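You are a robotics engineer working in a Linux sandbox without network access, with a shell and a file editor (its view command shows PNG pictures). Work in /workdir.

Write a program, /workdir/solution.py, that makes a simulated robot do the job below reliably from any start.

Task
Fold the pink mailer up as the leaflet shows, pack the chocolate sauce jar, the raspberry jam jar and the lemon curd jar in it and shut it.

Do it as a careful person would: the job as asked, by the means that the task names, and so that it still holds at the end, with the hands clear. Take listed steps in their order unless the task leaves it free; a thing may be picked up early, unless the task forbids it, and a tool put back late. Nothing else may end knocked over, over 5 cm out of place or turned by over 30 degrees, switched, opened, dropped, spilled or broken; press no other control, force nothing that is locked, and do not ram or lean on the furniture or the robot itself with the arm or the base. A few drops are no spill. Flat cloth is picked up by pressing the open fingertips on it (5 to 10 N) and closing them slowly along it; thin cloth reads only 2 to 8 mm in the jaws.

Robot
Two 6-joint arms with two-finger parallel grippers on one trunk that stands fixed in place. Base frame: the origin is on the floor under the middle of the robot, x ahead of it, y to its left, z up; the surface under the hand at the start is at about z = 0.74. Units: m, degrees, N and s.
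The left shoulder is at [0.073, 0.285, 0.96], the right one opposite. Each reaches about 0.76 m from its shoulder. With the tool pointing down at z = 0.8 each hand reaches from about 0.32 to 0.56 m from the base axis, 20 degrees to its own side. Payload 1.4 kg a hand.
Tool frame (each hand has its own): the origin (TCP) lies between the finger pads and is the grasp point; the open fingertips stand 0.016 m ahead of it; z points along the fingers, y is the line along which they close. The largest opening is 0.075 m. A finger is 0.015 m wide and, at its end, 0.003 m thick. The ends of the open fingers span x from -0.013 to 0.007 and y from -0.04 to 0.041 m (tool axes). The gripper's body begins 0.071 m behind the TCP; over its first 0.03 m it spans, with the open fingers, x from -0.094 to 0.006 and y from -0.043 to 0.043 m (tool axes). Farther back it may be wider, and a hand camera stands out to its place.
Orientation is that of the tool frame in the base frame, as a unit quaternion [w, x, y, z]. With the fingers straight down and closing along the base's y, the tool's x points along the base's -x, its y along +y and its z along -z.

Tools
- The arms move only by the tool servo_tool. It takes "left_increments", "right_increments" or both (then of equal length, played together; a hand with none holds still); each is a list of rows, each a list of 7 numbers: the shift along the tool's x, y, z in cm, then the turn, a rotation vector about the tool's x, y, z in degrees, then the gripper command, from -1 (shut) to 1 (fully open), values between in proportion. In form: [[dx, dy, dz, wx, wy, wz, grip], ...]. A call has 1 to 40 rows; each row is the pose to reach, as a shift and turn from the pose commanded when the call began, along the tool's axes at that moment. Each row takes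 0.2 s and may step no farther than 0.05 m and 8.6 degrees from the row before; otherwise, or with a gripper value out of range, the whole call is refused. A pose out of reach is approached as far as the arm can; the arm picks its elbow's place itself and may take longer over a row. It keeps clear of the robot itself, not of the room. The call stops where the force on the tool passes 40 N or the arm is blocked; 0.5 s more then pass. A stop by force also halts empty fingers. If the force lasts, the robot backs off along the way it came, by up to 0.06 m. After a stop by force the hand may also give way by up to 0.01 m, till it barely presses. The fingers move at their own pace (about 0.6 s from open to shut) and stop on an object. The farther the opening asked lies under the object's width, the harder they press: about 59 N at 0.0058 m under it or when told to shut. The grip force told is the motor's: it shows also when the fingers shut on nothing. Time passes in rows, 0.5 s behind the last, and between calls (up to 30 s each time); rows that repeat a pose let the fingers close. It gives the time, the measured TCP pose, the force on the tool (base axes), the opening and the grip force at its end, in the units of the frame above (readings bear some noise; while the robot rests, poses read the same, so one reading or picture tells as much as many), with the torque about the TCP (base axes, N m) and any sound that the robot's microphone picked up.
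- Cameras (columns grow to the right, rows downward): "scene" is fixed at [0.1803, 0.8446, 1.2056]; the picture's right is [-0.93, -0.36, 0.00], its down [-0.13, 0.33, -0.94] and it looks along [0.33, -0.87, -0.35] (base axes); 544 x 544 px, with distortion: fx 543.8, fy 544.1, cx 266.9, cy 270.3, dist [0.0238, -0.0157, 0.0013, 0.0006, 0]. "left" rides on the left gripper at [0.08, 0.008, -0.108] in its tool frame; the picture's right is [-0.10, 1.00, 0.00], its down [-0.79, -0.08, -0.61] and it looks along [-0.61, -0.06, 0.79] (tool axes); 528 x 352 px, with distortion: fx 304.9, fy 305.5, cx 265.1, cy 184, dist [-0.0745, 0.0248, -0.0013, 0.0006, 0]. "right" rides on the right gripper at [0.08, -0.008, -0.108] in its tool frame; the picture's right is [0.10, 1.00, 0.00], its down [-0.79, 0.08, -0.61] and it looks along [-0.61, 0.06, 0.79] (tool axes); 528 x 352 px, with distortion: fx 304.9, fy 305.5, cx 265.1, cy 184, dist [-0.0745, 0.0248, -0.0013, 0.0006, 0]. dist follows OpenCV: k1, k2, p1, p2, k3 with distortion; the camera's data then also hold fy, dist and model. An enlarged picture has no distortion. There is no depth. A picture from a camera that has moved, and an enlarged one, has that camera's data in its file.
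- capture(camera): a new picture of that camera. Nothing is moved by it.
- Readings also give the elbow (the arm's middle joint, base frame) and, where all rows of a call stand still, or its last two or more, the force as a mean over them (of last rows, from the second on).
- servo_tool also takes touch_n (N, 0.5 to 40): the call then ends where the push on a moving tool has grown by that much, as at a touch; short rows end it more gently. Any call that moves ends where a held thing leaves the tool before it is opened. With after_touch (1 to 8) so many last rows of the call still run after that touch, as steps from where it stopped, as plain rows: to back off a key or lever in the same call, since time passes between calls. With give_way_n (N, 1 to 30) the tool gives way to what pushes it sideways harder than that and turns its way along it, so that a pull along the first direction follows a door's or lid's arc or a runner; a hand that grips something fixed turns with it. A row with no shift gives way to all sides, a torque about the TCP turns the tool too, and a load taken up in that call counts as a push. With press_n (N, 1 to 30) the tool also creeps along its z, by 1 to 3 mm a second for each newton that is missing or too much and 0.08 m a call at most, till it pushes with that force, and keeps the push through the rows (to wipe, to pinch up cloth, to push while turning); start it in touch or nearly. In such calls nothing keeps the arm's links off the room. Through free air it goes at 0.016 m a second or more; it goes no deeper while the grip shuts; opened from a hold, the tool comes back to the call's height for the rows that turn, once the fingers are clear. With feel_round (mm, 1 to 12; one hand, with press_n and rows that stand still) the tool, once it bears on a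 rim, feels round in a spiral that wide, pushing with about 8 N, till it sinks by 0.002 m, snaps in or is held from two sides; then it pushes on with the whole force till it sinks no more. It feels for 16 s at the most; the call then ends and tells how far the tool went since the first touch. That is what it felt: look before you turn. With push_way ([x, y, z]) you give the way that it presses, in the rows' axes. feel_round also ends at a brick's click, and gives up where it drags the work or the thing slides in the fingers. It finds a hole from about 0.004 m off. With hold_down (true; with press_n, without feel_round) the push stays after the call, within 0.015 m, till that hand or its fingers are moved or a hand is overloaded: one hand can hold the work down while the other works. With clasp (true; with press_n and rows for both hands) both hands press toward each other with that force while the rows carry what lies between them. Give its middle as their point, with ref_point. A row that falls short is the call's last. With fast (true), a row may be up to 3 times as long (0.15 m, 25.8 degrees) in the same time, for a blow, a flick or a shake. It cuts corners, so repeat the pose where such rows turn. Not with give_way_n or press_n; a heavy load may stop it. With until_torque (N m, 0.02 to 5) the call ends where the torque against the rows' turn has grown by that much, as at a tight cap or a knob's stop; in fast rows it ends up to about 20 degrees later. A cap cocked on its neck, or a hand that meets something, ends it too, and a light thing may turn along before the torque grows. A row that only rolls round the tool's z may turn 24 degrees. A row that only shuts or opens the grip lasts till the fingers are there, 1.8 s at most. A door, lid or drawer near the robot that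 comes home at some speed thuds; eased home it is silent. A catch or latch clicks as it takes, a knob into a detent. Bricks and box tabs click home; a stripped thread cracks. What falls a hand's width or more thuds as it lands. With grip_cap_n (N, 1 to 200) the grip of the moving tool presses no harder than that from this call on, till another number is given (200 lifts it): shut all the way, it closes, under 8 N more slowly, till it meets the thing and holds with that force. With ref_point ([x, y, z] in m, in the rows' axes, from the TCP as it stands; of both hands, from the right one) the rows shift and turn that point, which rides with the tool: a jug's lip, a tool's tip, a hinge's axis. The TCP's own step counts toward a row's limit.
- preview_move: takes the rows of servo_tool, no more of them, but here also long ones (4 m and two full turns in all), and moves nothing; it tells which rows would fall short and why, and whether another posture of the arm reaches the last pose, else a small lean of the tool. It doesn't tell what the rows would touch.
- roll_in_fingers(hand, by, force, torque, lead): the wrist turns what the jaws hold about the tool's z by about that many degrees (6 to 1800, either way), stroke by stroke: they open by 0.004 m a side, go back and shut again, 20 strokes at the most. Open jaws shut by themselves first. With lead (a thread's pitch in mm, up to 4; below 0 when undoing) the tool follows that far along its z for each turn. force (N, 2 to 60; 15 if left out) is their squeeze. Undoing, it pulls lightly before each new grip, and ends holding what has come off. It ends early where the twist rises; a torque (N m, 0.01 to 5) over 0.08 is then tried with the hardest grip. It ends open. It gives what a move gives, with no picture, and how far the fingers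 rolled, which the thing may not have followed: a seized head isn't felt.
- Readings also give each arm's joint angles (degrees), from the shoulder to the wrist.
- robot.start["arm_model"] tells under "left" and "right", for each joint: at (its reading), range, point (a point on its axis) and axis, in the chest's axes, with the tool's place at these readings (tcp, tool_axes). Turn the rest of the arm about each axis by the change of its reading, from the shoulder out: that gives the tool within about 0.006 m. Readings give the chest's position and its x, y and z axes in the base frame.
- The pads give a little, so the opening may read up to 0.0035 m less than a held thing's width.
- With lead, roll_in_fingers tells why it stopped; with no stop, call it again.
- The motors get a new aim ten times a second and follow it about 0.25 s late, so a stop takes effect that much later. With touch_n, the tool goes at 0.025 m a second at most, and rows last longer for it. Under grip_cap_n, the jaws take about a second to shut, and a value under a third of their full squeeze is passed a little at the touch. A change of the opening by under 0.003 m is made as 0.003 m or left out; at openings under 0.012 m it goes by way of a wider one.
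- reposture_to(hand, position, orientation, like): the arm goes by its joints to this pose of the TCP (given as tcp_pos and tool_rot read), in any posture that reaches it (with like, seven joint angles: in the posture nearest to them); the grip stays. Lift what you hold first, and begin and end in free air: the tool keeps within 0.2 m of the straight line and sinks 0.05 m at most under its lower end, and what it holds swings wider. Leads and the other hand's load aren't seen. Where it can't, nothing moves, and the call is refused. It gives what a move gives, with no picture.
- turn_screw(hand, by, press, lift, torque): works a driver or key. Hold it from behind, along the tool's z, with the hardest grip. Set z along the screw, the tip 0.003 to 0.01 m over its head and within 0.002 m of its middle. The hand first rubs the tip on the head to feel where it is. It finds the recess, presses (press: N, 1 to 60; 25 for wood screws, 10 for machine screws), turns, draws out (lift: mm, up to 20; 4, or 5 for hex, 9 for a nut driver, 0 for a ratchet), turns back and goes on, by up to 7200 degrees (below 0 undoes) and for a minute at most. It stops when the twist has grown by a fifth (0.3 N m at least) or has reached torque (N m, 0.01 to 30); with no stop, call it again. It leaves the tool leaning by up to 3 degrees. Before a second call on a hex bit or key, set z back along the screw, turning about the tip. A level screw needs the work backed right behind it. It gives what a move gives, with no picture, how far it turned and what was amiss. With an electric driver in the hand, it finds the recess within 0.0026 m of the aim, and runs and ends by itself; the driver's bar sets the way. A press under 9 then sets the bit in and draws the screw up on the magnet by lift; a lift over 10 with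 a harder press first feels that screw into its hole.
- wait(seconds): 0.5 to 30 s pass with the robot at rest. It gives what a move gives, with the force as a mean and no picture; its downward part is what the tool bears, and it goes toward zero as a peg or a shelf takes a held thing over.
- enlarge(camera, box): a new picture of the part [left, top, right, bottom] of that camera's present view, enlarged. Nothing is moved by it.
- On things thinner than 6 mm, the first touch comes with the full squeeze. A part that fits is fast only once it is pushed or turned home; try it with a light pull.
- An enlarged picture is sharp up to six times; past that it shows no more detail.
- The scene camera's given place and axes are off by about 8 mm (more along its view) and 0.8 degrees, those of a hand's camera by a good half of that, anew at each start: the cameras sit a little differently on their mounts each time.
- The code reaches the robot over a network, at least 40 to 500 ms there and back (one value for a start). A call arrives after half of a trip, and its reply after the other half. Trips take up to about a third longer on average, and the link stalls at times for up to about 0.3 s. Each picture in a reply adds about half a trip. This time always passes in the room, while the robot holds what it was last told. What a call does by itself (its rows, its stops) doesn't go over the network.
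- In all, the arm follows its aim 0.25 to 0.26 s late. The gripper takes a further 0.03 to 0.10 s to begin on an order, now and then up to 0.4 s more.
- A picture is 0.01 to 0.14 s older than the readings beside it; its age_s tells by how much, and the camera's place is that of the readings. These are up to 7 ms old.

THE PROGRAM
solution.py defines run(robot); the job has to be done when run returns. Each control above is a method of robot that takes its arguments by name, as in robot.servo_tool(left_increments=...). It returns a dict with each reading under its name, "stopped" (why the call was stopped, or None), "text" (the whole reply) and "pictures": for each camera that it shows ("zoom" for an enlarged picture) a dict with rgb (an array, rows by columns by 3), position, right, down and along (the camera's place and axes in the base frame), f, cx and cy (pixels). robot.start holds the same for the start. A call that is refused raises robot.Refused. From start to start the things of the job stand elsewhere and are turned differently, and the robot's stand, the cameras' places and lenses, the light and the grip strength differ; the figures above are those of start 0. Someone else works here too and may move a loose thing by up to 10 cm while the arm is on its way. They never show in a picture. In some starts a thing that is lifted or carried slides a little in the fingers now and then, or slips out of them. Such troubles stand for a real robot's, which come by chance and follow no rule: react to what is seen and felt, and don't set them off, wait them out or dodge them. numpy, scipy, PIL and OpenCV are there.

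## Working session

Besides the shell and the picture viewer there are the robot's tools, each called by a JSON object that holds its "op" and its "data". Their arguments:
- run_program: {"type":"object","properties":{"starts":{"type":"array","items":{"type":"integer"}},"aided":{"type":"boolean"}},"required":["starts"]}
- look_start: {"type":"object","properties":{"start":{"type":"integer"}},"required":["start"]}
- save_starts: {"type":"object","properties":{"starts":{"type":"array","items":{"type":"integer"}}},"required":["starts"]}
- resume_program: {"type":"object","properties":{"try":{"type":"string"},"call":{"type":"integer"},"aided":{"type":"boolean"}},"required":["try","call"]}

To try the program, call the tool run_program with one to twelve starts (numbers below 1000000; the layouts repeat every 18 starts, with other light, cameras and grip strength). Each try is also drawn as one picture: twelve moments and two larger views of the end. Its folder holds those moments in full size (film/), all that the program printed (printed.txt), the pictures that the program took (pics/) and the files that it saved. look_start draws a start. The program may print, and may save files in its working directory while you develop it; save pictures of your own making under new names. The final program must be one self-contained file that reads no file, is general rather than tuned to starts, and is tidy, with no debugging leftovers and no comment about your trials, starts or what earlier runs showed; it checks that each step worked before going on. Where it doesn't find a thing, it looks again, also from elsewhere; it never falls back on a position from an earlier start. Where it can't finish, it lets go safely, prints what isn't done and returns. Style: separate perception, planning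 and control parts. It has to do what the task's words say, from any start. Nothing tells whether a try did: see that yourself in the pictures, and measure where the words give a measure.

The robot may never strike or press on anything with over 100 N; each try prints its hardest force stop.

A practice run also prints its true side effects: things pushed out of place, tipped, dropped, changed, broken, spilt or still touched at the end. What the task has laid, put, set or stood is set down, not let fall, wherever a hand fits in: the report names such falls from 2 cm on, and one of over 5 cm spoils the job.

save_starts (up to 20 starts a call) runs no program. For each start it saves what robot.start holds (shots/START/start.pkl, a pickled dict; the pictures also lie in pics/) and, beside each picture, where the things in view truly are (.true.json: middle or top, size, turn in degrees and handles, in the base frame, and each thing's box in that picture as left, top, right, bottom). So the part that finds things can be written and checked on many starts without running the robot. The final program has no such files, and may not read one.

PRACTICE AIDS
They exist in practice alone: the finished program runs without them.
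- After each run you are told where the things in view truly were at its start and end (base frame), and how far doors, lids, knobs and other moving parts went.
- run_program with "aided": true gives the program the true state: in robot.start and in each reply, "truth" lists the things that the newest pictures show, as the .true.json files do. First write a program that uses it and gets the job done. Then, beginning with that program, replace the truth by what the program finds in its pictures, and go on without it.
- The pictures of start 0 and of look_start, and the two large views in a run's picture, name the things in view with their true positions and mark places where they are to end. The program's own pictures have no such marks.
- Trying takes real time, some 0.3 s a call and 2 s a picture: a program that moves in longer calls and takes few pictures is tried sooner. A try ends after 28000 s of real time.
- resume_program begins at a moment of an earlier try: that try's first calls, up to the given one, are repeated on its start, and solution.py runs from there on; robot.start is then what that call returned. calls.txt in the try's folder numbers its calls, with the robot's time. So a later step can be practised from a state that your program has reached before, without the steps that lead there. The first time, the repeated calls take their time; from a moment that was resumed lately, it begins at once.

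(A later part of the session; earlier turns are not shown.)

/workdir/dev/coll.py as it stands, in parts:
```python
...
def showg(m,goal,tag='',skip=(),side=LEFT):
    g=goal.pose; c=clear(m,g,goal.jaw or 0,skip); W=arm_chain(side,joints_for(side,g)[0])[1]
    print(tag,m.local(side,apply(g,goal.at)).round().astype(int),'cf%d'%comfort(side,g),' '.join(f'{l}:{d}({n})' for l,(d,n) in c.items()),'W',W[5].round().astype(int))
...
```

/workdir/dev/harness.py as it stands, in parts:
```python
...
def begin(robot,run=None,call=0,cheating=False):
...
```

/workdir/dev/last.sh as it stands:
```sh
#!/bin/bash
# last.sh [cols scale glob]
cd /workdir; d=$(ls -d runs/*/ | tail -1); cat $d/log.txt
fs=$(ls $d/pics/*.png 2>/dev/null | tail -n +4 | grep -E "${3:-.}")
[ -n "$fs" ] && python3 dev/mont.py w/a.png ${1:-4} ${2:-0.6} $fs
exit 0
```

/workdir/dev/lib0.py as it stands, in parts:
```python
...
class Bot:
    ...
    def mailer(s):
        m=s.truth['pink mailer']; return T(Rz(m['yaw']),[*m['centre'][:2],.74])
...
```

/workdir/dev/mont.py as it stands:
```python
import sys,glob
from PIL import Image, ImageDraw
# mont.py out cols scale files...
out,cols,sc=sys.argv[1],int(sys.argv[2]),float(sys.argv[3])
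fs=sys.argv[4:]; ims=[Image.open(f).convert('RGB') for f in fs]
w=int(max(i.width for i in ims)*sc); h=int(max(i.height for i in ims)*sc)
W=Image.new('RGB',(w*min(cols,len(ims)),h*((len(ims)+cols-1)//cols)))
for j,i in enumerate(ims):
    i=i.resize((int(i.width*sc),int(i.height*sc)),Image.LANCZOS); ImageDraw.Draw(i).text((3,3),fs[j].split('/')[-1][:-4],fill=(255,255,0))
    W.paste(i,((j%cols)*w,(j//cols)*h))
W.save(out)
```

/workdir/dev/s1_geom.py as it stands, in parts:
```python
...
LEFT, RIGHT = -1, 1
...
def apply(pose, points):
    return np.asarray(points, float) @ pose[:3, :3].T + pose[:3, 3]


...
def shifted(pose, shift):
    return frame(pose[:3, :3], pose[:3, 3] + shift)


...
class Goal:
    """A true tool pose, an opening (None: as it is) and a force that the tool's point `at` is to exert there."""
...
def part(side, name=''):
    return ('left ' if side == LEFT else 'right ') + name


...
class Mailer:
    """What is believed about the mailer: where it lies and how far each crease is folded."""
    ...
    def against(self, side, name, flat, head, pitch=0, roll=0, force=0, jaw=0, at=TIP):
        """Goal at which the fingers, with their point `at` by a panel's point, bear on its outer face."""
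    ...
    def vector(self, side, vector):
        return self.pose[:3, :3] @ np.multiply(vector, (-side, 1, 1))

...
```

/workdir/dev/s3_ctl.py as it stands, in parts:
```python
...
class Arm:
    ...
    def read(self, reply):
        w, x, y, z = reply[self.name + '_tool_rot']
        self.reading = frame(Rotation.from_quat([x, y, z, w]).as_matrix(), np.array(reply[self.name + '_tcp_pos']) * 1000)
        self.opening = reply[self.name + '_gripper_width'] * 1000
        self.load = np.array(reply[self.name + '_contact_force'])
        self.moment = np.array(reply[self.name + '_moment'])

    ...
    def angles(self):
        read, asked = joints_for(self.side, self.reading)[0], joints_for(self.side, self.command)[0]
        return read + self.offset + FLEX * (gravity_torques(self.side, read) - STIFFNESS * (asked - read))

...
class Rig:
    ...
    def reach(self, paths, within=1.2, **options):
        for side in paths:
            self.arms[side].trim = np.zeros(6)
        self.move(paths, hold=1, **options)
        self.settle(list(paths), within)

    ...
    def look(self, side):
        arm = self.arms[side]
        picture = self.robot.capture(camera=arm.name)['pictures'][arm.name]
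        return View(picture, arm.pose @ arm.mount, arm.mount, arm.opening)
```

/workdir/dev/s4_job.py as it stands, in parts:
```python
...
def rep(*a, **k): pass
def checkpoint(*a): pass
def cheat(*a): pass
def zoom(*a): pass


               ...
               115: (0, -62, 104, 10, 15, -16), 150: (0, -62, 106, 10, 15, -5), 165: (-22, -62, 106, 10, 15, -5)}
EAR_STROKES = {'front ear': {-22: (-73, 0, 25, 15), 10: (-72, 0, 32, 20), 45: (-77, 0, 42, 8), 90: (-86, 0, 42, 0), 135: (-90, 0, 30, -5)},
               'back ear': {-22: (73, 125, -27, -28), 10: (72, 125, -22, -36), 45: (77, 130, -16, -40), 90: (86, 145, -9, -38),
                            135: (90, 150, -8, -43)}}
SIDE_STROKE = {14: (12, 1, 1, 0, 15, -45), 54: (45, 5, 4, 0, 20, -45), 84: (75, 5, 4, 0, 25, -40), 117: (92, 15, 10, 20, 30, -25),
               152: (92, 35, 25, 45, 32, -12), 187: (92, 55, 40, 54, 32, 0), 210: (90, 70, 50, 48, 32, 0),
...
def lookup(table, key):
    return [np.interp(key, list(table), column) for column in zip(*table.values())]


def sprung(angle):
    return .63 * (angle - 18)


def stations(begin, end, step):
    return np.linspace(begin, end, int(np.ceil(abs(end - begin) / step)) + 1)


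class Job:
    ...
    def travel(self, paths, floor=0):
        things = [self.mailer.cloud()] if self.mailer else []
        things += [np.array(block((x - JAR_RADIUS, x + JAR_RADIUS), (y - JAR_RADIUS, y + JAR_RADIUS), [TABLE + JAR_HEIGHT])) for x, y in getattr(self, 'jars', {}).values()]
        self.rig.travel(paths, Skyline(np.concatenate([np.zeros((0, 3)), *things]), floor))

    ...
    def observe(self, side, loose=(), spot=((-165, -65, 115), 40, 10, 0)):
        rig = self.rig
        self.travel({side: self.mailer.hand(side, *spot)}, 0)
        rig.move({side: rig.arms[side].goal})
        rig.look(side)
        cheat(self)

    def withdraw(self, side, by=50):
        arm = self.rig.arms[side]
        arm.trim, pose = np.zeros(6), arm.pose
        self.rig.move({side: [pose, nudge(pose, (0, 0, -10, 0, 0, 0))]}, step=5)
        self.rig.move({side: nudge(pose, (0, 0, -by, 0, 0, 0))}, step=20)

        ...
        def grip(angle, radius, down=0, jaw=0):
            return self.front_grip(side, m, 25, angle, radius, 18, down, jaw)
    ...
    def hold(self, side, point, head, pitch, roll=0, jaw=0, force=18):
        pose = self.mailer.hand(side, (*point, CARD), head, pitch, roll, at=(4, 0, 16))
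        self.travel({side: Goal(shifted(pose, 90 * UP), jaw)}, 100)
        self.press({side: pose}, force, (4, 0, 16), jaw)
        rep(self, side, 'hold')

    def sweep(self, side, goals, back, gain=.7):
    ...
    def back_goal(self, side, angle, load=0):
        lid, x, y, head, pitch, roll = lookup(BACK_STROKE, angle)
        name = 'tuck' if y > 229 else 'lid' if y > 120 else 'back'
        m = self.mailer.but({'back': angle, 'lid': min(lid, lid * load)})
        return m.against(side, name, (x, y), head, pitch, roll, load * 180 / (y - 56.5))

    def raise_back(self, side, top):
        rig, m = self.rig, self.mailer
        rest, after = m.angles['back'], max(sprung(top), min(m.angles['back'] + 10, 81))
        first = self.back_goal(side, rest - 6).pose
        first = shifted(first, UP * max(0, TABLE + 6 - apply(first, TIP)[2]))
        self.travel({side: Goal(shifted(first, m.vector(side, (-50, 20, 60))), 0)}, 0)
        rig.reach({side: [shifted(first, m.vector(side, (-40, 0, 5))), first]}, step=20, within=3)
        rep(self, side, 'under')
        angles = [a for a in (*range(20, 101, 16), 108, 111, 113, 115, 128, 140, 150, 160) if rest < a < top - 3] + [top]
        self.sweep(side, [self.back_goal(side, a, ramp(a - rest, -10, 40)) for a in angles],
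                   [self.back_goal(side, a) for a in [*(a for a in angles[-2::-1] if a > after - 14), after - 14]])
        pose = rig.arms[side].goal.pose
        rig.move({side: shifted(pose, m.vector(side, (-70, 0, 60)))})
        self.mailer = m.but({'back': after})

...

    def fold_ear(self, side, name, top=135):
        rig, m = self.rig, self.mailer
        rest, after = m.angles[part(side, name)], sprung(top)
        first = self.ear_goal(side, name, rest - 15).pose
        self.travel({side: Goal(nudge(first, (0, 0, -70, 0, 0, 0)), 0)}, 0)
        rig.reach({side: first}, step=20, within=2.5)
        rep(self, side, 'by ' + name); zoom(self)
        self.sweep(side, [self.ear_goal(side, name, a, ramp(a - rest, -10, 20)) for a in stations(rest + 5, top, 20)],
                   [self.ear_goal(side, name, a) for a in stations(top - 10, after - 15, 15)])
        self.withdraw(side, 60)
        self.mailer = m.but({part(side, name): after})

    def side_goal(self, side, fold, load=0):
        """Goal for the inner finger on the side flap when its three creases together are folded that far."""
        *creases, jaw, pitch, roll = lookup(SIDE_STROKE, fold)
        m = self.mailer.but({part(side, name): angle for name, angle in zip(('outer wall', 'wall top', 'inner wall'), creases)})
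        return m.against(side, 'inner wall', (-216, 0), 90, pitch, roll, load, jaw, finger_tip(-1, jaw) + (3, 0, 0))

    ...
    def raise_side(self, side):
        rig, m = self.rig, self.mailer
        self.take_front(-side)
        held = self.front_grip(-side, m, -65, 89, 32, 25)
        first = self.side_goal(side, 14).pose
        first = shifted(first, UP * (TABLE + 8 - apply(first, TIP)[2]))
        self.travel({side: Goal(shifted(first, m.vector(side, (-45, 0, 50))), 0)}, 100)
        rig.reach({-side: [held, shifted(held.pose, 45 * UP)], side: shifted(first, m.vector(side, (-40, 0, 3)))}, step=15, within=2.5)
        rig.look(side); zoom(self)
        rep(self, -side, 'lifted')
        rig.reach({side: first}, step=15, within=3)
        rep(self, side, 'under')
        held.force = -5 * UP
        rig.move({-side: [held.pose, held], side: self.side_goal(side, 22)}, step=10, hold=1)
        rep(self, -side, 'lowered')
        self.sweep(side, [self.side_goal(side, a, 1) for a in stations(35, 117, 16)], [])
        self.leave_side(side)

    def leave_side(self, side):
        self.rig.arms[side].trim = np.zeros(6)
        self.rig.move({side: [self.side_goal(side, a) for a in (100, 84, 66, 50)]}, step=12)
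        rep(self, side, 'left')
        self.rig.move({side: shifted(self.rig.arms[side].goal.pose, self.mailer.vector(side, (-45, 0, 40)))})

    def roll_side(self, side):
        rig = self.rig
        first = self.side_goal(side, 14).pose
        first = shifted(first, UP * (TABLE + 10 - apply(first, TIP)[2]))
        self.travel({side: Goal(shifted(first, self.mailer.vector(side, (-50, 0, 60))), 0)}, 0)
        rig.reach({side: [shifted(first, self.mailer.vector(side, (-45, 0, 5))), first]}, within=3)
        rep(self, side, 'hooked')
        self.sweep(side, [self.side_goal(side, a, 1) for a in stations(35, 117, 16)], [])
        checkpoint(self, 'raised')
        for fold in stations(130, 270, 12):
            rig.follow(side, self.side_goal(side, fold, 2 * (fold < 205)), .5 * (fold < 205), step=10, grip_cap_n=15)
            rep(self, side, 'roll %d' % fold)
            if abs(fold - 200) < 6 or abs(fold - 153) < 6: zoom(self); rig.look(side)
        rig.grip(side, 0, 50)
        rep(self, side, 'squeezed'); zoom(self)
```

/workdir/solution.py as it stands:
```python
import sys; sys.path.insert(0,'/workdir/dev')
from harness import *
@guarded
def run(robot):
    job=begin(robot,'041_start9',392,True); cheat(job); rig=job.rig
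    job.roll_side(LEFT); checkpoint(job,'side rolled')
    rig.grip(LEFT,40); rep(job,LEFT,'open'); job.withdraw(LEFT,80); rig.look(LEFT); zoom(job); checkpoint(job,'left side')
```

View /workdir/w/a.png

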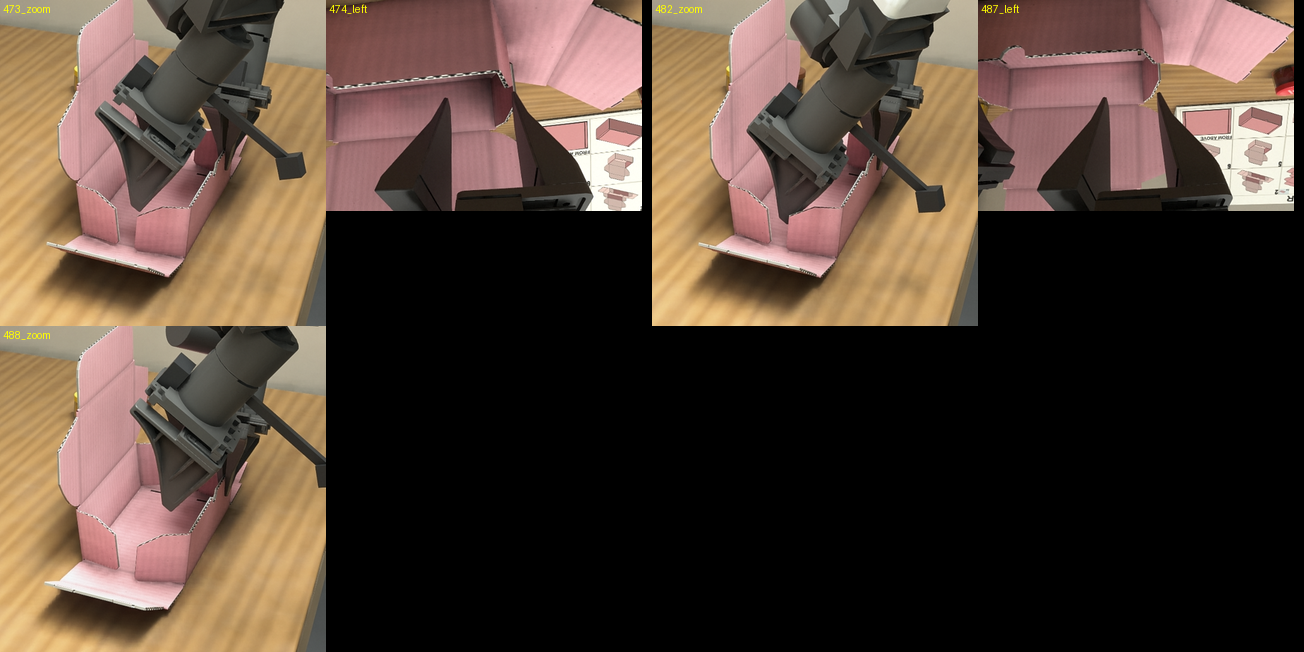

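```bash
cd /workdir
cut -c1-170 runs/038_start9/log.txt; cut -c1-170 runs/039_start9/log.txt | head -40
```

```text
#276 hold l [-197    4    6] miss [ 0 -4  0] w70/0 F [ 0  2 17] (362 -9 -93) lfe:-9 lbe:-11 front:81 back:82 lid:6 rbe:-11 rfe:-9
#279 by front ear r [-133  -85   12] miss [0 0 2] w0/40 F [0 1 0] (362 -9 -93) lfe:-9 lbe:-11 front:80 back:82 lid:6 rbe:-11 rfe:-9
#281 sweep r [-137  -64   17] miss [-3 -3 -1] w0/41 F [ 0 -2 -2] (362 -9 -93) lfe:-9 lbe:-11 front:82 back:82 lid:6 rbe:-11 rfe:9
#283 sweep r [-137  -45   22] miss [-1  3  1] w0/40 F [ 0 -2 -1] (365 -8 -93) lfe:-9 lbe:-11 front:85 back:82 lid:6 rbe:-11 rfe:33
#285 sweep r [-117  -19   35] miss [ 1 -4 -1] w0/40 F [-1 -2  1] (365 -9 -93) lfe:-9 lbe:-11 front:85 back:82 lid:6 rbe:-11 rfe:78
#287 sweep r [-88 -24  40] miss [-1  2 -1] w0/40 F [-1 -1  0] (365 -9 -93) lfe:-9 lbe:-11 front:75 back:82 lid:6 rbe:-11 rfe:115
#289 sweep r [-76 -31  40] miss [1 2 0] w0/41 F [-1 -1  0] (365 -9 -93) lfe:-9 lbe:-11 front:72 back:74 lid:6 rbe:-11 rfe:130
#290 sprung r [-127  -32   28] miss [-1  2  2] w0/40 F [-1  2 -1] (365 -9 -93) lfe:-9 lbe:-11 front:73 back:74 lid:6 rbe:-11 rfe:69
#295 by back ear r [-131   91    9] miss [0 1 1] w0/40 F [-1  3  0] (364 -9 -93) lfe:-9 lbe:-11 front:73 back:74 lid:6 rbe:-11 rfe:69
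#297 sweep r [-138   72   12] miss [-1  3  1] w0/41 F [ 0  3 -1] (364 -9 -93) lfe:-9 lbe:-11 front:73 back:74 lid:6 rfe:69
#299 sweep r [-138   50   25] miss [-1 -3 -2] w0/40 F [0 2 0] (363 -9 -93 tilt2) lfe:-9 lbe:-11 front:73 back:78 lid:6 rbe:21 rfe:69
#301 sweep r [-124   29   33] miss [0 1 0] w0/41 F [-1  3 -2] (362 -9 -93) lfe:-9 lbe:-11 front:73 back:79 lid:6 rbe:61 rfe:69
#303 sweep r [-98  22  42] miss [-1  2 -1] w0/41 F [ 0  1 -2] (362 -9 -93) lfe:-9 lbe:-11 front:73 back:77 lid:6 rbe:105 rfe:69
#305 sweep r [-73  36  45] miss [ 0 -2 -4] w0/40 F [-2 -2  2] (362 -9 -93) lfe:-9 lbe:-11 front:73 back:67 lid:6 rbe:138 rfe:69
#306 sweep r [-73  35  44] miss [ 0 -2 -2] w0/40 F [0 1 1] (362 -9 -93) lfe:-9 lbe:-11 front:73 back:67 lid:6 rbe:138 rfe:69
#307 sprung r [-126   30   32] miss [-1  1  0] w0/41 F [ 0 -2  1] (362 -9 -93) lfe:-9 lbe:-11 front:73 back:67 lid:6 rbe:73 rfe:69
== CK 314 right ears t=543.8 (362 -9 -93) lfe:-9 lbe:-11 front:73 back:67 lid:6 rbe:73 rfe:69
   believed [366.5  -8.6 -93. ] front:73 back:67 lid:6 lfe:-9 lbe:-11 rfe:69 rbe:73
#320 hold r [-195    2    6] miss [-2 -2 -1] w70/0 F [ 1  0 16] (362 -9 -93) lfe:-9 lbe:-11 front:73 back:67 lid:6 rbe:73 rfe:69
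#322 by front ear l [-131  -90   10] miss [-1  0 -1] w0/42 F [ 0 -2  2] (362 -9 -93) lfe:-9 lbe:-11 front:73 back:67 lid:6 rbe:73 rfe:69
#324 sweep l [-138  -67   15] miss [-2 -3 -1] w0/43 F [0 0 0] (362 -9 -93) lbe:-11 front:75 back:67 lid:6 rbe:73 rfe:69
#326 sweep l [-140  -52   23] miss [-1  4  1] w0/42 F [-1 -3  0] (362 -9 -93) lfe:13 lbe:-11 front:86 back:67 lid:6 rbe:73 rfe:69
#328 sweep l [-120  -28   39] miss [ 3  0 -1] w0/42 F [-2 -1  1] (362 -9 -93) lfe:66 lbe:-11 front:89 back:67 lid:6 rbe:73 rfe:69
#330 sweep l [-86 -27  46] miss [-2 -1 -2] w0/42 F [0 1 1] (362 -9 -93) lfe:117 lbe:-11 front:73 back:67 lid:6 rbe:73 rfe:69
#332 sweep l [-75 -37  42] miss [1 2 1] w0/43 F [ 0  0 -1] (362 -9 -93) lfe:136 lbe:-11 front:72 back:67 lid:6 rbe:73 rfe:69
#333 sprung l [-130  -36   32] miss [0 1 1] w0/42 F [-1  2  0] (362 -9 -93) lfe:72 lbe:-11 front:72 back:67 lid:6 rbe:73 rfe:69
#338 by back ear l [-129   94    3] miss [0 0 0] w0/42 F [0 0 0] (362 -9 -93) lfe:72 lbe:-11 front:72 back:67 lid:6 rbe:73 rfe:69
#340 sweep l [-137   75    6] miss [-2  3  3] w0/43 F [ 1  4 -2] (362 -9 -93) lfe:72 lbe:2 front:72 back:69 lid:6 rbe:73 rfe:69
#342 sweep l [-137   55   25] miss [-2 -4 -2] w0/42 F [ 1  3 -2] (362 -9 -93 tilt2) lfe:72 lbe:22 front:72 back:69 lid:6 rbe:73 row:2 rfe:69
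#344 sweep l [-123   35   36] miss [0 0 1] w0/42 F [-2  2 -1] (362 -9 -93) lfe:72 lbe:60 front:72 back:79 lid:6 rbe:73 rfe:69
#346 sweep l [-99  30  44] miss [0 1 1] w0/42 F [-1  0 -1] (362 -9 -93) lfe:72 lbe:99 front:72 back:78 lid:6 rbe:73 rfe:69
#348 sweep l [-73  42  48] miss [ 0 -2 -3] w0/42 F [-1  0  1] (362 -9 -93) lfe:72 lbe:133 front:72 back:67 lid:6 rbe:73 rfe:69
#349 sweep l [-73  41  44] miss [-1  0  1] w0/42 F [-1 -1  0] (362 -9 -93) lfe:72 lbe:134 front:72 back:67 lid:6 rbe:73 rfe:69
#350 sprung l [-127   37   36] miss [ 0 -1 -1] w0/42 F [-1 -2  0] (362 -9 -93) lfe:72 lbe:70 front:72 back:67 lid:6 rbe:73 rfe:69
== CK 357 left ears t=605.0 (362 -9 -93) lfe:72 lbe:70 front:72 back:67 lid:6 rbe:73 rfe:69
   believed [366.5  -8.6 -93. ] front:72 back:67 lid:6 lfe:72 lbe:70 rfe:69 rbe:73
#362 took front r [-60 -66  35] miss [-1 -1 -1] w2/56 F [1 0 0] (367 -8 -92) lfe:72 lbe:70 front:71 back:67 lid:5 rbe:73 rfe:69
#367 lifted r [-62 -58  80] miss [0 1 1] w2/56 F [0 0 0] (361 -10 -92 tilt23) lfe:72 lbe:70 front:66 back:67 lid:5 rbe:73 rfe:69
#370 under l [-220    5    7] miss [ 2 -2  1] w0/42 F [-2  1 -1] (361 -18 -93 tilt20) low:3 lfe:72 lbe:70 front:69 back:67 lid:5 rbe:73 rfe:69
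#371 lowered r [-68 -61  37] miss [ 7  4 -2] w2/56 F [-3 -1  3] (363 -18 -93) low:10 lwt:8 lfe:72 liw:7 lbe:70 front:89 back:68 lid:5 rbe:73 rfe:69
#372 sweep l [-202    5   54] miss [-4 -2 -2] w0/42 F [-2  2 -2] (364 -16 -92) low:15 lwt:18 lfe:72 liw:14 lbe:70 front:88 back:68 lid:5 rbe:73 rfe:69
#374 sweep l [-170    0   92] miss [1 3 3] w0/42 F [-1  1 -2] (366 -8 -91 tilt2) low:28 lwt:43 lfe:75 liw:14 lbe:70 front:86 back:68 lid:5 rbe:73 rfe:69
#376 sweep l [-121   -1  114] miss [-3  3 -2] w4/0 F [-1 -1 -2] (362 -13 -92) low:64 lwt:32 lfe:87 liw:7 lbe:77 front:89 back:68 lid:5 rbe:73 rfe:69
#378 sweep l [-92   4 112] miss [-1 -2 -4] w20/0 F [-2 -2  1] (362 -13 -92) low:81 lwt:33 lfe:89 liw:7 lbe:86 front:89 back:68 lid:5 rbe:73 rfe:69
#379 sweep l [-91   5 111] miss [-2 -3 -3] w20/0 F [0 1 2] (362 -13 -92) low:82 lwt:34 lfe:89 liw:7 lbe:86 front:89 back:68 lid:5 rbe:73 rfe:69
== CK 379 side up t=636.6 (362 -13 -92) low:82 lwt:34 lfe:89 liw:7 lbe:86 front:89 back:68 lid:5 rbe:73 rfe:69
   believed [366.5  -8.6 -93. ] front:72 back:67 lid:6 lfe:72 lbe:70 rfe:69 rbe:73
#380 roll 130 l [-82   4 105] miss [-6 -1 -3] w29/0 F [0 1 0] (362 -13 -92) low:88 lwt:34 lfe:89 liw:8 lbe:89 front:89 back:68 lid:5 rbe:73 rfe:69
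#381 roll 141 l [-83   3  98] miss [-2  0 -2] w38/0 F [-2 -1  2] (362 -13 -92) low:89 lwt:40 lfe:89 liw:11 lbe:90 front:89 back:68 lid:5 rbe:73 rfe:69
#382 roll 153 l [-81   3  91] miss [-1  0 -2] w45/0 F [-1 -1  3] (362 -13 -92) low:90 lwt:46 lfe:90 liw:13 lbe:94 front:89 back:68 lid:5 rbe:73 rfe:69
#383 roll 165 l [-80   3  82] miss [ 0 -1 -1] w48/0 F [0 0 2] (362 -13 -92) low:88 lwt:60 lfe:89 liw:14 lbe:94 front:89 back:68 lid:5 rbe:73 rfe:69
#384 roll 176 l [-80   3  76] miss [ 1 -1 -2] w51/0 F [-1  0  3] (362 -13 -92) low:87 lwt:63 lfe:89 liw:23 lbe:92 front:89 back:68 lid:5 rbe:73 rfe:69
#385 roll 188 l [-79   3  68] miss [ 0 -1 -2] w54/0 F [-1 -1  3] (362 -13 -92) low:88 lwt:58 lfe:89 liw:41 lbe:94 front:89 back:68 lid:5 rbe:73 rfe:69
#386 roll 200 l [-82   4  58] miss [ 2 -2 -2] w51/0 F [1 0 3] (362 -13 -92) low:88 lwt:49 lfe:89 liw:65 lbe:90 front:89 back:68 lid:5 rbe:73 rfe:69
#388 roll 211 l [-81   6  51] miss [-2 -3 -3] w48/0 F [ 1 -1  4] (362 -13 -92) low:88 lwt:46 lfe:89 liw:76 lbe:88 front:89 back:68 lid:5 rbe:73 rfe:69
#389 roll 223 l [-81   7  48] miss [-3 -4 -8] w43/1 F [ 0 -1  4] (362 -13 -92) low:88 lwt:42 lfe:89 liw:84 lbe:89 front:89 back:68 lid:5 rbe:73 rfe:69
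#390 roll 235 l [-83   8  46] miss [ -5  -6 -13] w37/8 F [-2 -4  9] (363 -13 -92) low:89 lwt:37 lfe:90 liw:95 lbe:90 front:89 back:68 lid:5 rbe:73 rfe:69
#391 roll 246 l [-84   9  45] miss [ -8  -6 -18] w34/11 F [-1 -6 14] (363 -13 -92) low:90 lwt:32 lfe:90 liw:103 lbe:91 front:89 back:68 lid:5 rbe:73 rfe:69
#392 roll 258 l [-84  13  45] miss [-12 -10 -21] w33/12 F [-1 -6 15] (366 -13 -93) low:89 lwt:30 lfe:90 liw:106 lbe:90 front:88 back:68 lid:5 rbe:73 rfe:69
#393 roll 270 l [-84  13  45] miss [-16 -11 -22] w33/11 F [ 1 -6 15] (366 -13 -93) low:89 lwt:29 lfe:89 liw:107 lbe:89 front:88 back:68 lid:5 rbe:73 rfe:69
#394 squeezed l [-85  14  45] miss [-14 -12 -22] w29/43 F [-1 -7 13] (366 -14 -93) low:90 lwt:27 lfe:90 liw:112 lbe:89 front:88 back:68 lid:5 rbe:73 rfe:69
== CK 395 side rolled t=652.3 (366 -14 -93) low:90 lwt:27 lfe:90 liw:112 lbe:89 front:88 back:68 lid:5 rbe:73 rfe:69
   believed [366.5  -8.6 -93. ] front:72 back:67 lid:6 lfe:72 lbe:70 rfe:69 rbe:73
#396 open l [-80  19  41] miss [-19 -16 -17] w40/0 F [ 1 -2  6] (366 -14 -93) low:89 lwt:30 lfe:89 liw:105 lbe:89 front:88 back:68 lid:5 rbe:73 rfe:69
== CK 406 left side t=669.4 (364 -13 -93) low:50 lwt:32 lfe:79 liw:61 lbe:70 front:81 back:69 lid:5 rbe:73 rfe:69
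   believed [368.5 -12.6 -93. ] front:81 back:69 lid:5 lfe:79 lbe:70 low:50 lwt:32 liw:61 rfe:69 rbe:73
```

```bash
cd /workdir; cat > w/e1.py <<'E'
import sys; sys.path.insert(0,'/workdir/dev')
from coll import *
import s4_job
from s4_job import *
E={'front ear': {-22: (-73, 0, 25, 15), 10: (-72, 0, 32, 20), 45: (-75, 0, 42, 8), 90: (-78, 0, 42, 0), 135: (-75, 0, 28, -8),170:(-71,0,15,-16)},
   'back ear': {-22: (73, 125, -27, -28), 10: (72, 125, -22, -36), 45: (75, 130, -16, -40), 90: (78, 145, -9, -36),135: (75, 155, -8, -30),170:(71,160,-5,-28)}}
for name in ('back ear','front ear'):
  for w in (82,68):
    print(name,w)
    for a in (-22,10,45,90,135,150,170):
        m=Mailer((362,-9,-93),{'front':82 if name=='back ear' else w,'back':w if name=='back ear' else 70,'lid':6,'left '+name:a,**({'left back ear':92} if name=='front ear' else {})})
        y,h,p,r=lookup(E[name],a)
        g=m.against(LEFT,name,(-141,y),h,p,r)
        showg(m,g,'%4d'%a,skip=['left '+name])
E
python3 w/e1.py
```

```text
back ear 82
 -22 [-133   86   14] cf20 tip:11(table) finger:14(table) body:25(table) cam:24(left wing) W [523 241 880]
  10 [-142   59   17] cf41 tip:12(left outer wall) finger:17(left outer wall) body:24(left wing) cam:70(left wing) W [473 263 880]
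  45 [-134   35   23] cf48 tip:18(left outer wall) finger:22(left outer wall) body:30(left wing) cam:80(left front ear) W [415 262 888]
  90 [-106   19   28] cf37 tip:24(left outer wall) finger:29(left outer wall) body:27(left wing) cam:62(left front ear) W [351 216 909]
 135 [-74  27  24] cf30 tip:20(base) finger:23(left wing) body:6(left wing) cam:58(front) W [348 166 915]
 150 [-66  35  21] cf26 tip:17(base) finger:15(left wing) body:0(left wing) cam:55(front) W [352 151 915]
 170 [-60  47  17] cf22 tip:6(back) finger:6(left wing) body:0(left wing) cam:53(front) W [359 136 914]
back ear 68
 -22 [-132   91    5] cf18 tip:3(table) finger:6(table) body:16(table) cam:45(left wing) W [528 239 871]
  10 [-142   64   15] cf39 tip:12(left outer wall) finger:16(table) body:27(table) cam:79(left wing) W [479 263 878]
  45 [-134   41   28] cf48 tip:22(left outer wall) finger:26(left outer wall) body:41(left wing) cam:83(left front ear) W [421 262 893]
  90 [-106   27   37] cf39 tip:32(left outer wall) finger:37(left outer wall) body:43(left front ear) cam:67(left front ear) W [358 215 917]
 135 [-74  34  31] cf30 tip:26(base) finger:29(back) body:25(left wing) cam:64(front) W [355 165 922]
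 150 [-66  41  26] cf27 tip:19(back) finger:21(back) body:17(left wing) cam:60(front) W [358 151 919]
 170 [-60  52  19] cf23 tip:7(back) finger:9(back) body:9(left wing) cam:56(front) W [363 136 916]
front ear 82
 -22 [-134  -83   14] cf20 tip:12(table) finger:19(table) body:59(left front ear) cam:69(table) W [240 169 932]
  10 [-141  -55   17] cf18 tip:11(left outer wall) finger:18(left outer wall) body:61(left front ear) cam:51(table) W [256 197 924]
  45 [-135  -36   23] cf32 tip:17(left outer wall) finger:23(left outer wall) body:69(left front ear) cam:38(table) W [315 218 926]
  90 [-105  -19   28] cf46 tip:22(left outer wall) finger:29(left outer wall) body:63(left wing) cam:46(table) W [353 186 933]
 135 [-76 -25  25] cf59 tip:19(base) finger:25(left back ear) body:37(left back ear) cam:73(left inner wall) W [368 114 944]
 150 [-67 -34  22] cf53 tip:16(base) finger:22(front) body:29(left back ear) cam:80(left back ear) W [369  87 943]
 170 [-60 -48  17] cf43 tip:7(front) finger:9(front) body:26(left back ear) cam:76(left back ear) W [369  56 938]
front ear 68
 -22 [-132  -90    6] cf19 tip:3(table) finger:11(table) body:52(left front ear) cam:60(table) W [233 167 923]
  10 [-142  -66   14] cf15 tip:11(table) finger:18(table) body:61(left front ear) cam:48(table) W [246 199 921]
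  45 [-138  -45   26] cf30 tip:20(left outer wall) finger:26(left outer wall) body:71(left front ear) cam:41(table) W [306 222 929]
  90 [-105  -27   37] cf44 tip:30(left outer wall) finger:38(left outer wall) body:70(left front ear) cam:55(table) W [346 187 942]
 135 [-74 -33  31] cf59 tip:25(base) finger:30(front) body:42(left back ear) cam:79(left inner wall) W [360 112 951]
 150 [-67 -40  26] cf53 tip:20(front) finger:23(front) body:34(left back ear) cam:86(left inner wall) W [363  87 948]
 170 [-60 -52  19] cf43 tip:6(front) finger:11(front) body:29(left back ear) cam:79(left back ear) W [365  56 939]
```

```bash
cd /workdir; sed -i 's/135: (75, 155, -8, -30),170:(71,160,-5,-28)/135: (76, 152, -8, -42),170:(72,155,-8,-43)/' w/e1.py; python3 w/e1.py | head -16 | grep -E "back ear [0-9]|^ 1[357]"; cat runs/038_start9/solution.py 2>/dev/null || ls runs/038_start9 | head -20; tail -3 runs/036_start9/log.txt | cut -c1-200; tail -5 runs/040_start9/log.txt | cut -c1-200
```

```text
back ear 82
 135 [-74  28  25] cf32 tip:20(base) finger:25(base) body:12(left front ear) cam:45(front) W [329 182 895]
 150 [-66  36  22] cf31 tip:17(base) finger:19(back) body:11(left wing) cam:39(front) W [333 173 891]
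 170 [-60  47  18] cf29 tip:7(back) finger:8(back) body:3(left wing) cam:32(front) W [340 166 886]
back ear 68
 135 [-74  34  31] cf33 tip:26(base) finger:29(back) body:21(left front ear) cam:48(front) W [336 182 901]
 150 [-66  42  27] cf31 tip:18(back) finger:21(back) body:23(left front ear) cam:41(front) W [339 173 895]
 170 [-60  52  20] cf29 tip:7(back) finger:9(back) body:20(left wing) cam:32(front) W [345 165 888]
import sys; sys.path.insert(0,'/workdir/dev')
from harness import *
@guarded
def run(robot):
    job=begin(robot,'036_start9',270,True); cheat(job); rig=job.rig; job.mailer.angles['back']=76
    job.hold(LEFT,(-200,0),0,32,0,70,16)
    job.fold_ear(RIGHT,'front ear'); job.fold_ear(RIGHT,'back ear'); job.withdraw(LEFT,60); job.observe(RIGHT); checkpoint(job,'right ears')
    job.hold(RIGHT,(-200,0),0,32,0,70,16)
    job.fold_ear(LEFT,'front ear'); job.fold_ear(LEFT,'back ear'); job.withdraw(RIGHT,60); job.observe(LEFT); checkpoint(job,'left ears')
    raise Trouble(stopped or 'a pose was out of reach')
s3_ctl.Trouble: stopped in row 2 (left hand): the force on the tool passed its limit at 40 N (the readings are from after the stop); the commanded pose is now the measured one

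#305 sweep r [-37 -21  30] miss [  2  13 -15] w0/41 F [-2 -7 19] (363 -9 -93) lfe:-20 lbe:-11 front:146 back:82 lid:6 rbe:-11 rfe:-20
#306 sweep r [-38 -20  27] miss [  3  12 -13] w0/40 F [ -3 -10  25] (363 -9 -93) lfe:-28 lbe:-11 front:149 back:82 lid:6 rbe:-11 rfe:-28
#307 sprung r [-35 -74  42] miss [0 1 2] w0/40 F [0 1 1] (363 -9 -93) lfe:-12 lbe:-11 front:86 back:82 lid:6 rbe:-11 rfe:-12
== CK 311 front 168 t=547.9 (363 -9 -93) lfe:-12 lbe:-11 front:86 back:82 lid:6 rbe:-11 rfe:-12
   believed [367.5  -8.6 -93. ] front:86 back:82 lid:6 lfe:-12 lbe:-11 rfe:-12 rbe:-11
```

```bash
cd /workdir; python3 - <<'E'
s=open('dev/s4_job.py').read()
a=s.index("EAR_STROKES ="); b=s.index("SIDE_STROKE =")
s=s[:a]+"""EAR_STROKES = {'front ear': {-22: (-73, 0, 25, 15), 10: (-72, 0, 32, 20), 45: (-75, 0, 42, 8), 90: (-78, 0, 42, 0), 135: (-75, 0, 28, -8),
                             170: (-71, 0, 15, -16)},
               'back ear': {-22: (73, 125, -27, -28), 10: (72, 125, -22, -36), 45: (75, 130, -16, -40), 90: (78, 145, -9, -38),
                            135: (76, 152, -8, -42), 170: (72, 155, -8, -43)}}
"""+s[b:]
s=s.replace("def fold_ear(self, side, name, top=135):","def fold_ear(self, side, name, top=172):")
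s=s.replace("rep(self, side, 'by ' + name); zoom(self)","rep(self, side, 'by ' + name)")
open('dev/s4_job.py','w').write(s)
E
cat > solution.py <<'E'
import sys; sys.path.insert(0,'/workdir/dev')
from harness import *
@guarded
def run(robot):
    job=begin(robot,'036_start9',270,True); cheat(job); rig=job.rig; job.mailer.angles['back']=74; job.mailer.angles['front']=76
    job.hold(LEFT,(-200,0),0,32,0,70,16)
    job.fold_ear(RIGHT,'back ear'); job.fold_ear(RIGHT,'front ear'); job.withdraw(LEFT,60); job.observe(RIGHT); checkpoint(job,'right ears')
    job.hold(RIGHT,(-200,0),0,32,0,70,16)
    job.fold_ear(LEFT,'back ear'); job.fold_ear(LEFT,'front ear'); job.withdraw(RIGHT,60); job.observe(LEFT); zoom(job); checkpoint(job,'left ears')
E
```

```text
(no output)
```

{"op": "resume_program", "data": {"try": "036_start9", "call": 270, "aided": true}}

```text
start 9: the program ran to its end; ended at 617 s after 88 calls; force stops 0; side effects: none; picture: runs/045_start9/film.png
truly, at the start (base frame, m): pink mailer middle [0.32, 0.003, 0.741], turned -96.0 degrees; chocolate sauce jar middle [0.465, -0.246, 0.759], turned 82.0 degrees; pink mailer inside top [0.324, 0.003, 0.743], turned -96.0 degrees; raspberry jam jar middle [0.472, 0.331, 0.759], turned -133.0 degrees; lemon curd jar middle [0.571, -0.195, 0.759], turned -107.0 degrees; pink mailer left outer wall middle [0.333, 0.137, 0.741], turned to -0.0 degrees (shut 90.0, open 0.0); pink mailer left wall top middle [0.337, 0.172, 0.741], turned to 0.0 degrees (shut 90.0, open 0.0); pink mailer left front ear middle [0.246, 0.136, 0.741], turned to -0.0 degrees (shut 90.0, open 0.0); pink mailer left inner wall middle [0.341, 0.206, 0.741], turned to 0.0 degrees (shut 90.0, open 0.0); pink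 mailer left back ear middle [0.419, 0.119, 0.741], turned to 0.0 degrees (shut 90.0, open 0.0); pink mailer front wall middle [0.232, 0.012, 0.741], turned to 0.0 degrees (shut 90.0, open 0.0); pink mailer back wall middle [0.407, -0.006, 0.741], turned to -0.0 degrees (shut 90.0, open 0.0); pink mailer left lid wing middle [0.505, 0.1, 0.741], turned to 0.0 degrees (shut 90.0, open 0.0); pink mailer right inner wall middle [0.299, -0.2, 0.741], turned to 0.0 degrees (shut 90.0, open 0.0); pink mailer lid middle [0.493, -0.015, 0.741], turned to -0.0 degrees (shut 90.0, open 0.0); pink mailer right wall top middle [0.302, -0.166, 0.741], turned to 0.0 degrees (shut 90.0, open 0.0)
truly, at the end (base frame, m): pink mailer middle [0.364, -0.009, 0.741], turned -93.0 degrees; pink mailer inside top [0.368, -0.009, 0.743], turned -93.0 degrees; raspberry jam jar middle [0.472, 0.331, 0.759], turned -133.0 degrees; pink mailer right inner wall middle [0.353, -0.213, 0.742], turned to 0.4 degrees (shut 90.0, open 0.0); pink mailer right wall top middle [0.354, -0.178, 0.742], turned to -0.4 degrees (shut 90.0, open 0.0); pink mailer left front ear middle [0.329, 0.092, 0.777], turned to 91.9 degrees (shut 90.0, open 0.0); pink mailer right outer wall middle [0.356, -0.144, 0.742], turned to 0.0 degrees (shut 90.0, open 0.0); pink mailer left wall top middle [0.373, 0.161, 0.742], turned to -0.4 degrees (shut 90.0, open 0.0); pink mailer right front ear middle [0.318, -0.106, 0.777], turned to 90.3 degrees (shut 90.0, open 0.0); pink mailer right back ear middle [0.408, -0.11, 0.78], turned to 93.4 degrees (shut 90.0, open 0.0); pink mailer left outer wall middle [0.371, 0.126, 0.742], turned to 0.0 degrees (shut 90.0, open 0.0); pink mailer left inner wall middle [0.375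, 0.195, 0.742], turned to 0.4 degrees (shut 90.0, open 0.0); pink mailer left back ear middle [0.419, 0.087, 0.78], turned to 92.5 degrees (shut 90.0, open 0.0); pink mailer right lid wing middle [0.468, -0.13, 0.847], turned to -0.2 degrees (shut 90.0, open 0.0); pink mailer left lid wing middle [0.48, 0.1, 0.847], turned to -0.0 degrees (shut 90.0, open 0.0); pink mailer front wall middle [0.299, -0.005, 0.772], turned to 74.0 degrees (shut 90.0, open 0.0)
truly, parts that move: pink mailer left outer wall turns from 90 (shut) to 0 (open) degrees: -0 at the start, -0.1 to 1.3 on the way, 0 at the end; pink mailer left wall top turns from 90 (shut) to 0 (open) degrees: 0 at the start, -0.6 to 0 on the way, -0.4 at the end; pink mailer left front ear turns from 90 (shut) to 0 (open) degrees: -0 at the start, -8.7 to 170.2 on the way, 91.9 at the end; pink mailer left inner wall turns from 90 (shut) to 0 (open) degrees: 0 at the start, 0 to 0.6 on the way, 0.4 at the end; pink mailer left back ear turns from 90 (shut) to 0 (open) degrees: 0 at the start, -10.7 to 172 on the way, 92.5 at the end; pink mailer front wall turns from 90 (shut) to 0 (open) degrees: 0 at the start, 0 to 89.2 on the way, 74 at the end; pink mailer back wall turns from 90 (shut) to 0 (open) degrees: -0 at the start, -0 to 81.3 on the way, 60.5 at the end; pink mailer left lid wing turns from 90 (shut) to 0 (open) degrees: 0 at the start, 0 to 0 on the way, -0 at the end
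```

```bash
cd /workdir; dev/last.sh 4 0.8
```

```text
#276 hold l [-197    3    6] miss [ 0 -3 -1] w70/0 F [-1  2 19] (362 -9 -93) lfe:-9 lbe:-11 front:81 back:82 lid:6 rbe:-11 rfe:-9
#279 by back ear r [-129   92    8] miss [-1  0  1] w0/41 F [0 0 0] (362 -9 -93) lfe:-9 lbe:-11 front:81 back:74 lid:6 rbe:-11 rfe:-9
#280 sweep r [-138   71    8] miss [-2  4  4] w0/40 F [ 0  4 -1] (362 -9 -93) lfe:-9 lbe:-11 front:81 back:74 lid:6 rbe:-5 rfe:-9
#282 sweep r [-137   49   26] miss [-1 -4 -3] w0/41 F [-1  3 -3] (362 -9 -94 tilt2) lfe:-9 lbe:-11 front:81 back:81 lid:6 rbe:21 rfe:-9
#284 sweep r [-121   25   30] miss [2 1 1] w0/41 F [-1  1  0] (362 -9 -94) lfe:-9 lbe:-11 front:81 back:81 lid:6 rbe:69 rfe:-9
#286 sweep r [-88  23  33] miss [-1  1 -1] w0/40 F [-1  1 -1] (362 -9 -94) lfe:-9 lbe:-11 front:81 back:74 lid:6 rbe:120 rfe:-9
#288 sweep r [-67  39  24] miss [2 1 0] w0/40 F [ 0 -1  2] (362 -9 -94) lfe:-9 lbe:-11 front:81 back:66 lid:6 rbe:157 rfe:-9
#290 sweep r [-62  54  20] miss [ 2 -3 -1] w0/40 F [-1 -1  1] (362 -9 -93) lfe:-9 lbe:-6 front:81 back:49 lid:5 rbe:172 rfe:-9
#291 sprung r [-112   26   34] miss [ 0 -2 -1] w0/40 F [ 0 -1  1] (362 -9 -93) lfe:-9 lbe:-7 front:81 back:60 lid:5 rbe:94 rfe:-9
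#295 by front ear r [-133  -90   11] miss [ 1  2 -1] w0/40 F [0 0 0] (362 -9 -93) lfe:-9 lbe:-7 front:80 back:60 lid:5 rbe:94 rfe:-9
#296 sweep r [-138  -65   16] miss [-2 -4 -1] w0/40 F [ 0 -1  0] (362 -9 -93) lfe:-9 lbe:-7 front:82 back:60 lid:5 rbe:94 rfe:7
#298 sweep r [-140  -51   22] miss [0 5 0] w0/41 F [ 0 -4  0] (363 -9 -93) lfe:-9 lbe:-7 front:86 back:60 lid:5 rbe:94 rfe:25
#300 sweep r [-119  -18   31] miss [ 1 -7 -1] w0/41 F [-1  2 -1] (364 -9 -93) lfe:-9 lbe:-7 front:85 back:60 lid:5 rbe:94 rfe:76
#302 sweep r [-89 -23  31] miss [-1  1 -1] w0/40 F [-1 -1  1] (364 -9 -93) lfe:-9 lbe:-7 front:77 back:61 lid:5 rbe:94 rfe:114
#304 sweep r [-67 -41  24] miss [ 2  3 -1] w0/40 F [-1 -1  1] (364 -9 -93) lfe:-9 lbe:-7 front:75 back:61 lid:5 rbe:94 rfe:150
#306 sweep r [-62 -52  16] miss [2 1 1] w0/40 F [-2 -1  2] (363 -9 -93) lfe:-9 lbe:-7 front:75 back:61 lid:5 rbe:94 rfe:168
#307 sprung r [-114  -24   29] miss [2 1 2] w0/40 F [ 2  2 -2] (363 -9 -93) lfe:-9 lbe:-7 front:75 back:61 lid:5 rbe:94 rfe:91
== CK 314 right ears t=549.8 (363 -9 -93) lfe:-9 lbe:-7 front:75 back:61 lid:5 rbe:94 rfe:90
   believed [367.5  -8.6 -93. ] front:75 back:61 lid:5 lfe:-9 lbe:-7 rfe:90 rbe:94
#318 hold r [-196    0    6] miss [ 0  0 -1] w70/0 F [ 1  0 16] (363 -9 -93) lfe:-9 lbe:-7 front:75 back:61 lid:5 rbe:94 rfe:90
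#320 by back ear l [-131   95    1] miss [ 1 -1 -2] w0/43 F [-1  1  0] (363 -9 -93) lfe:-9 lbe:-7 front:75 back:61 lid:5 rbe:94 rfe:90
#321 sweep l [-139   74    3] miss [-1  5  5] w0/42 F [ 0  3 -1] (363 -9 -93) lfe:-9 front:75 back:68 lid:5 rbe:94 rfe:90
#323 sweep l [-135   54   28] miss [-2 -5 -2] w0/42 F [ 0  2 -1] (363 -9 -93 tilt3) lfe:-9 lbe:24 front:75 back:72 lid:5 rbe:94 row:2 rfe:90
#325 sweep l [-118   31   38] miss [1 2 0] w0/42 F [-1  2 -1] (363 -9 -93) lfe:-9 lbe:70 front:75 back:77 lid:5 rbe:94 rfe:90
#327 sweep l [-88  31  41] miss [ 0  0 -2] w0/43 F [-1  1  0] (363 -9 -93) lfe:-9 lbe:114 front:75 back:74 lid:5 rbe:94 rfe:90
#329 sweep l [-67  49  27] miss [ 2 -2  0] w0/42 F [ 0 -1  2] (363 -9 -93) lfe:-9 lbe:154 front:75 back:64 lid:5 rbe:94 rfe:90
#331 sweep l [-60  60  22] miss [ 0 -4 -2] w0/42 F [-1 -1  2] (363 -9 -93) lfe:-9 lbe:172 front:75 back:55 lid:5 rbe:94 rfe:90
#332 sprung l [-112   33   40] miss [ 0  0 -1] w0/43 F [ 0 -2  1] (363 -9 -93) lfe:-9 lbe:93 front:75 back:60 lid:5 rbe:94 rfe:90
#338 by front ear l [-131  -87   10] miss [-1 -1  0] w0/42 F [ 0 -1  0] (363 -9 -93) lfe:-9 lbe:92 front:75 back:60 lid:5 rbe:93 rfe:90
#339 sweep l [-138  -69   15] miss [-2  0 -1] w0/42 F [0 1 1] (363 -9 -93) lbe:92 front:75 back:60 lid:5 rbe:93 rfe:90
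#341 sweep l [-138  -51   21] miss [-2  5  2] w0/42 F [ 1 -3 -1] (363 -9 -93) lfe:16 lbe:92 front:86 back:60 lid:5 rbe:93 rfe:90
#343 sweep l [-119  -24   33] miss [ 1 -1 -1] w0/43 F [-2 -1  1] (364 -9 -93) lfe:70 lbe:92 front:89 back:60 lid:5 rbe:93 rfe:90
#345 sweep l [-89 -23  33] miss [ 0  0 -1] w0/42 F [-2 -2  0] (364 -9 -93) lfe:113 lbe:92 front:76 back:60 lid:5 rbe:93 rfe:90
#347 sweep l [-67 -40  23] miss [1 2 0] w0/42 F [-1 -2  2] (364 -9 -93) lfe:153 lbe:92 front:75 back:60 lid:5 rbe:93 rfe:90
#349 sweep l [-62 -51  17] miss [2 0 0] w0/42 F [-1 -1  1] (364 -9 -93) lfe:170 lbe:92 front:75 back:60 lid:5 rbe:93 rfe:90
#350 sprung l [-113  -26   31] miss [1 2 1] w0/43 F [-1  1  0] (364 -9 -93) lfe:92 lbe:92 front:74 back:60 lid:5 rbe:93 rfe:90
== CK 358 left ears t=616.4 (364 -9 -93) lfe:92 lbe:92 front:74 back:60 lid:5 rbe:93 rfe:90
   believed [368.5  -8.6 -93. ] front:74 back:60 lid:5 lfe:92 lbe:92 rfe:90 rbe:93
```

View /workdir/w/a.png

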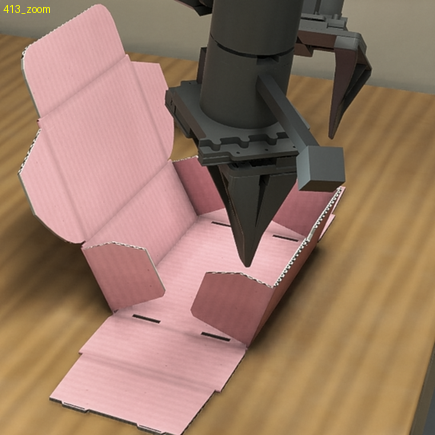

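```bash
cd /workdir
python3 - <<'E'
s=open('dev/s4_job.py').read()
s=s.replace("""        rig.look(side); zoom(self)
        rep(self, -side, 'lifted')""","""        rep(self, -side, 'lifted')""")
s=s.replace("""        self.leave_side(side)

""","""        self.leave_side(side)
        self.mailer = m.but({'front': 89, part(side, 'outer wall'): 40, part(side, 'wall top'): 15})

    def let_go(self, side):
        self.rig.grip(side, 30)
        self.withdraw(side, 70)

""")
s=s.replace("""        first = self.side_goal(side, 14).pose
        first = shifted(first, UP * (TABLE + 10 - apply(first, TIP)[2]))
        self.travel({side: Goal(shifted(first, self.mailer.vector(side, (-50, 0, 60))), 0)}, 0)
        rig.reach({side: [shifted(first, self.mailer.vector(side, (-45, 0, 5))), first]}, within=3)
        rep(self, side, 'hooked')
        self.sweep(side, [self.side_goal(side, a, 1) for a in stations(35, 117, 16)], [])
""","""        first = self.side_goal(side, 22).pose
        self.travel({side: Goal(shifted(first, self.mailer.vector(side, (-50, 0, 60))), 0)}, 0)
        rig.reach({side: [shifted(first, self.mailer.vector(side, (-45, 0, 5))), first]}, within=3)
        rep(self, side, 'hooked')
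        self.sweep(side, [self.side_goal(side, a, 1) for a in stations(45, 117, 16)], [])
""")
s=s.replace("if abs(fold - 200) < 6 or abs(fold - 153) < 6: zoom(self); rig.look(side)","if abs(fold - 200) < 6: zoom(self)")
s=s.replace("max(sprung(top), min(m.angles['back'] + 10, 81))","sprung(top) if rest < 50 or top > 120 else 80")
s=s.replace("""                   [self.back_goal(side, a) for a in [*(a for a in angles[-2::-1] if a > after - 14), after - 14]])
""","""                   [self.back_goal(side, a) for a in [*(a for a in angles[-2::-1] if a > after - 14), after - 14]])
""")
open('dev/s4_job.py','w').write(s)
E
cat > solution.py <<'E'
import sys; sys.path.insert(0,'/workdir/dev')
from harness import *
@guarded
def run(robot):
    job=begin(robot,'045_start9',358,True); cheat(job); rig=job.rig
    job.raise_side(LEFT); job.let_go(RIGHT); job.observe(LEFT); checkpoint(job,'left up')
    job.raise_side(RIGHT); job.observe(RIGHT); checkpoint(job,'right up')
    job.raise_back(RIGHT,97); job.observe(RIGHT); checkpoint(job,'restored')
    job.roll_side(RIGHT); checkpoint(job,'side rolled')
    rig.grip(RIGHT,40); rep(job,RIGHT,'open'); job.withdraw(RIGHT,80); rig.look(RIGHT); zoom(job); checkpoint(job,'right side')
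E
```

```text
(no output)
```

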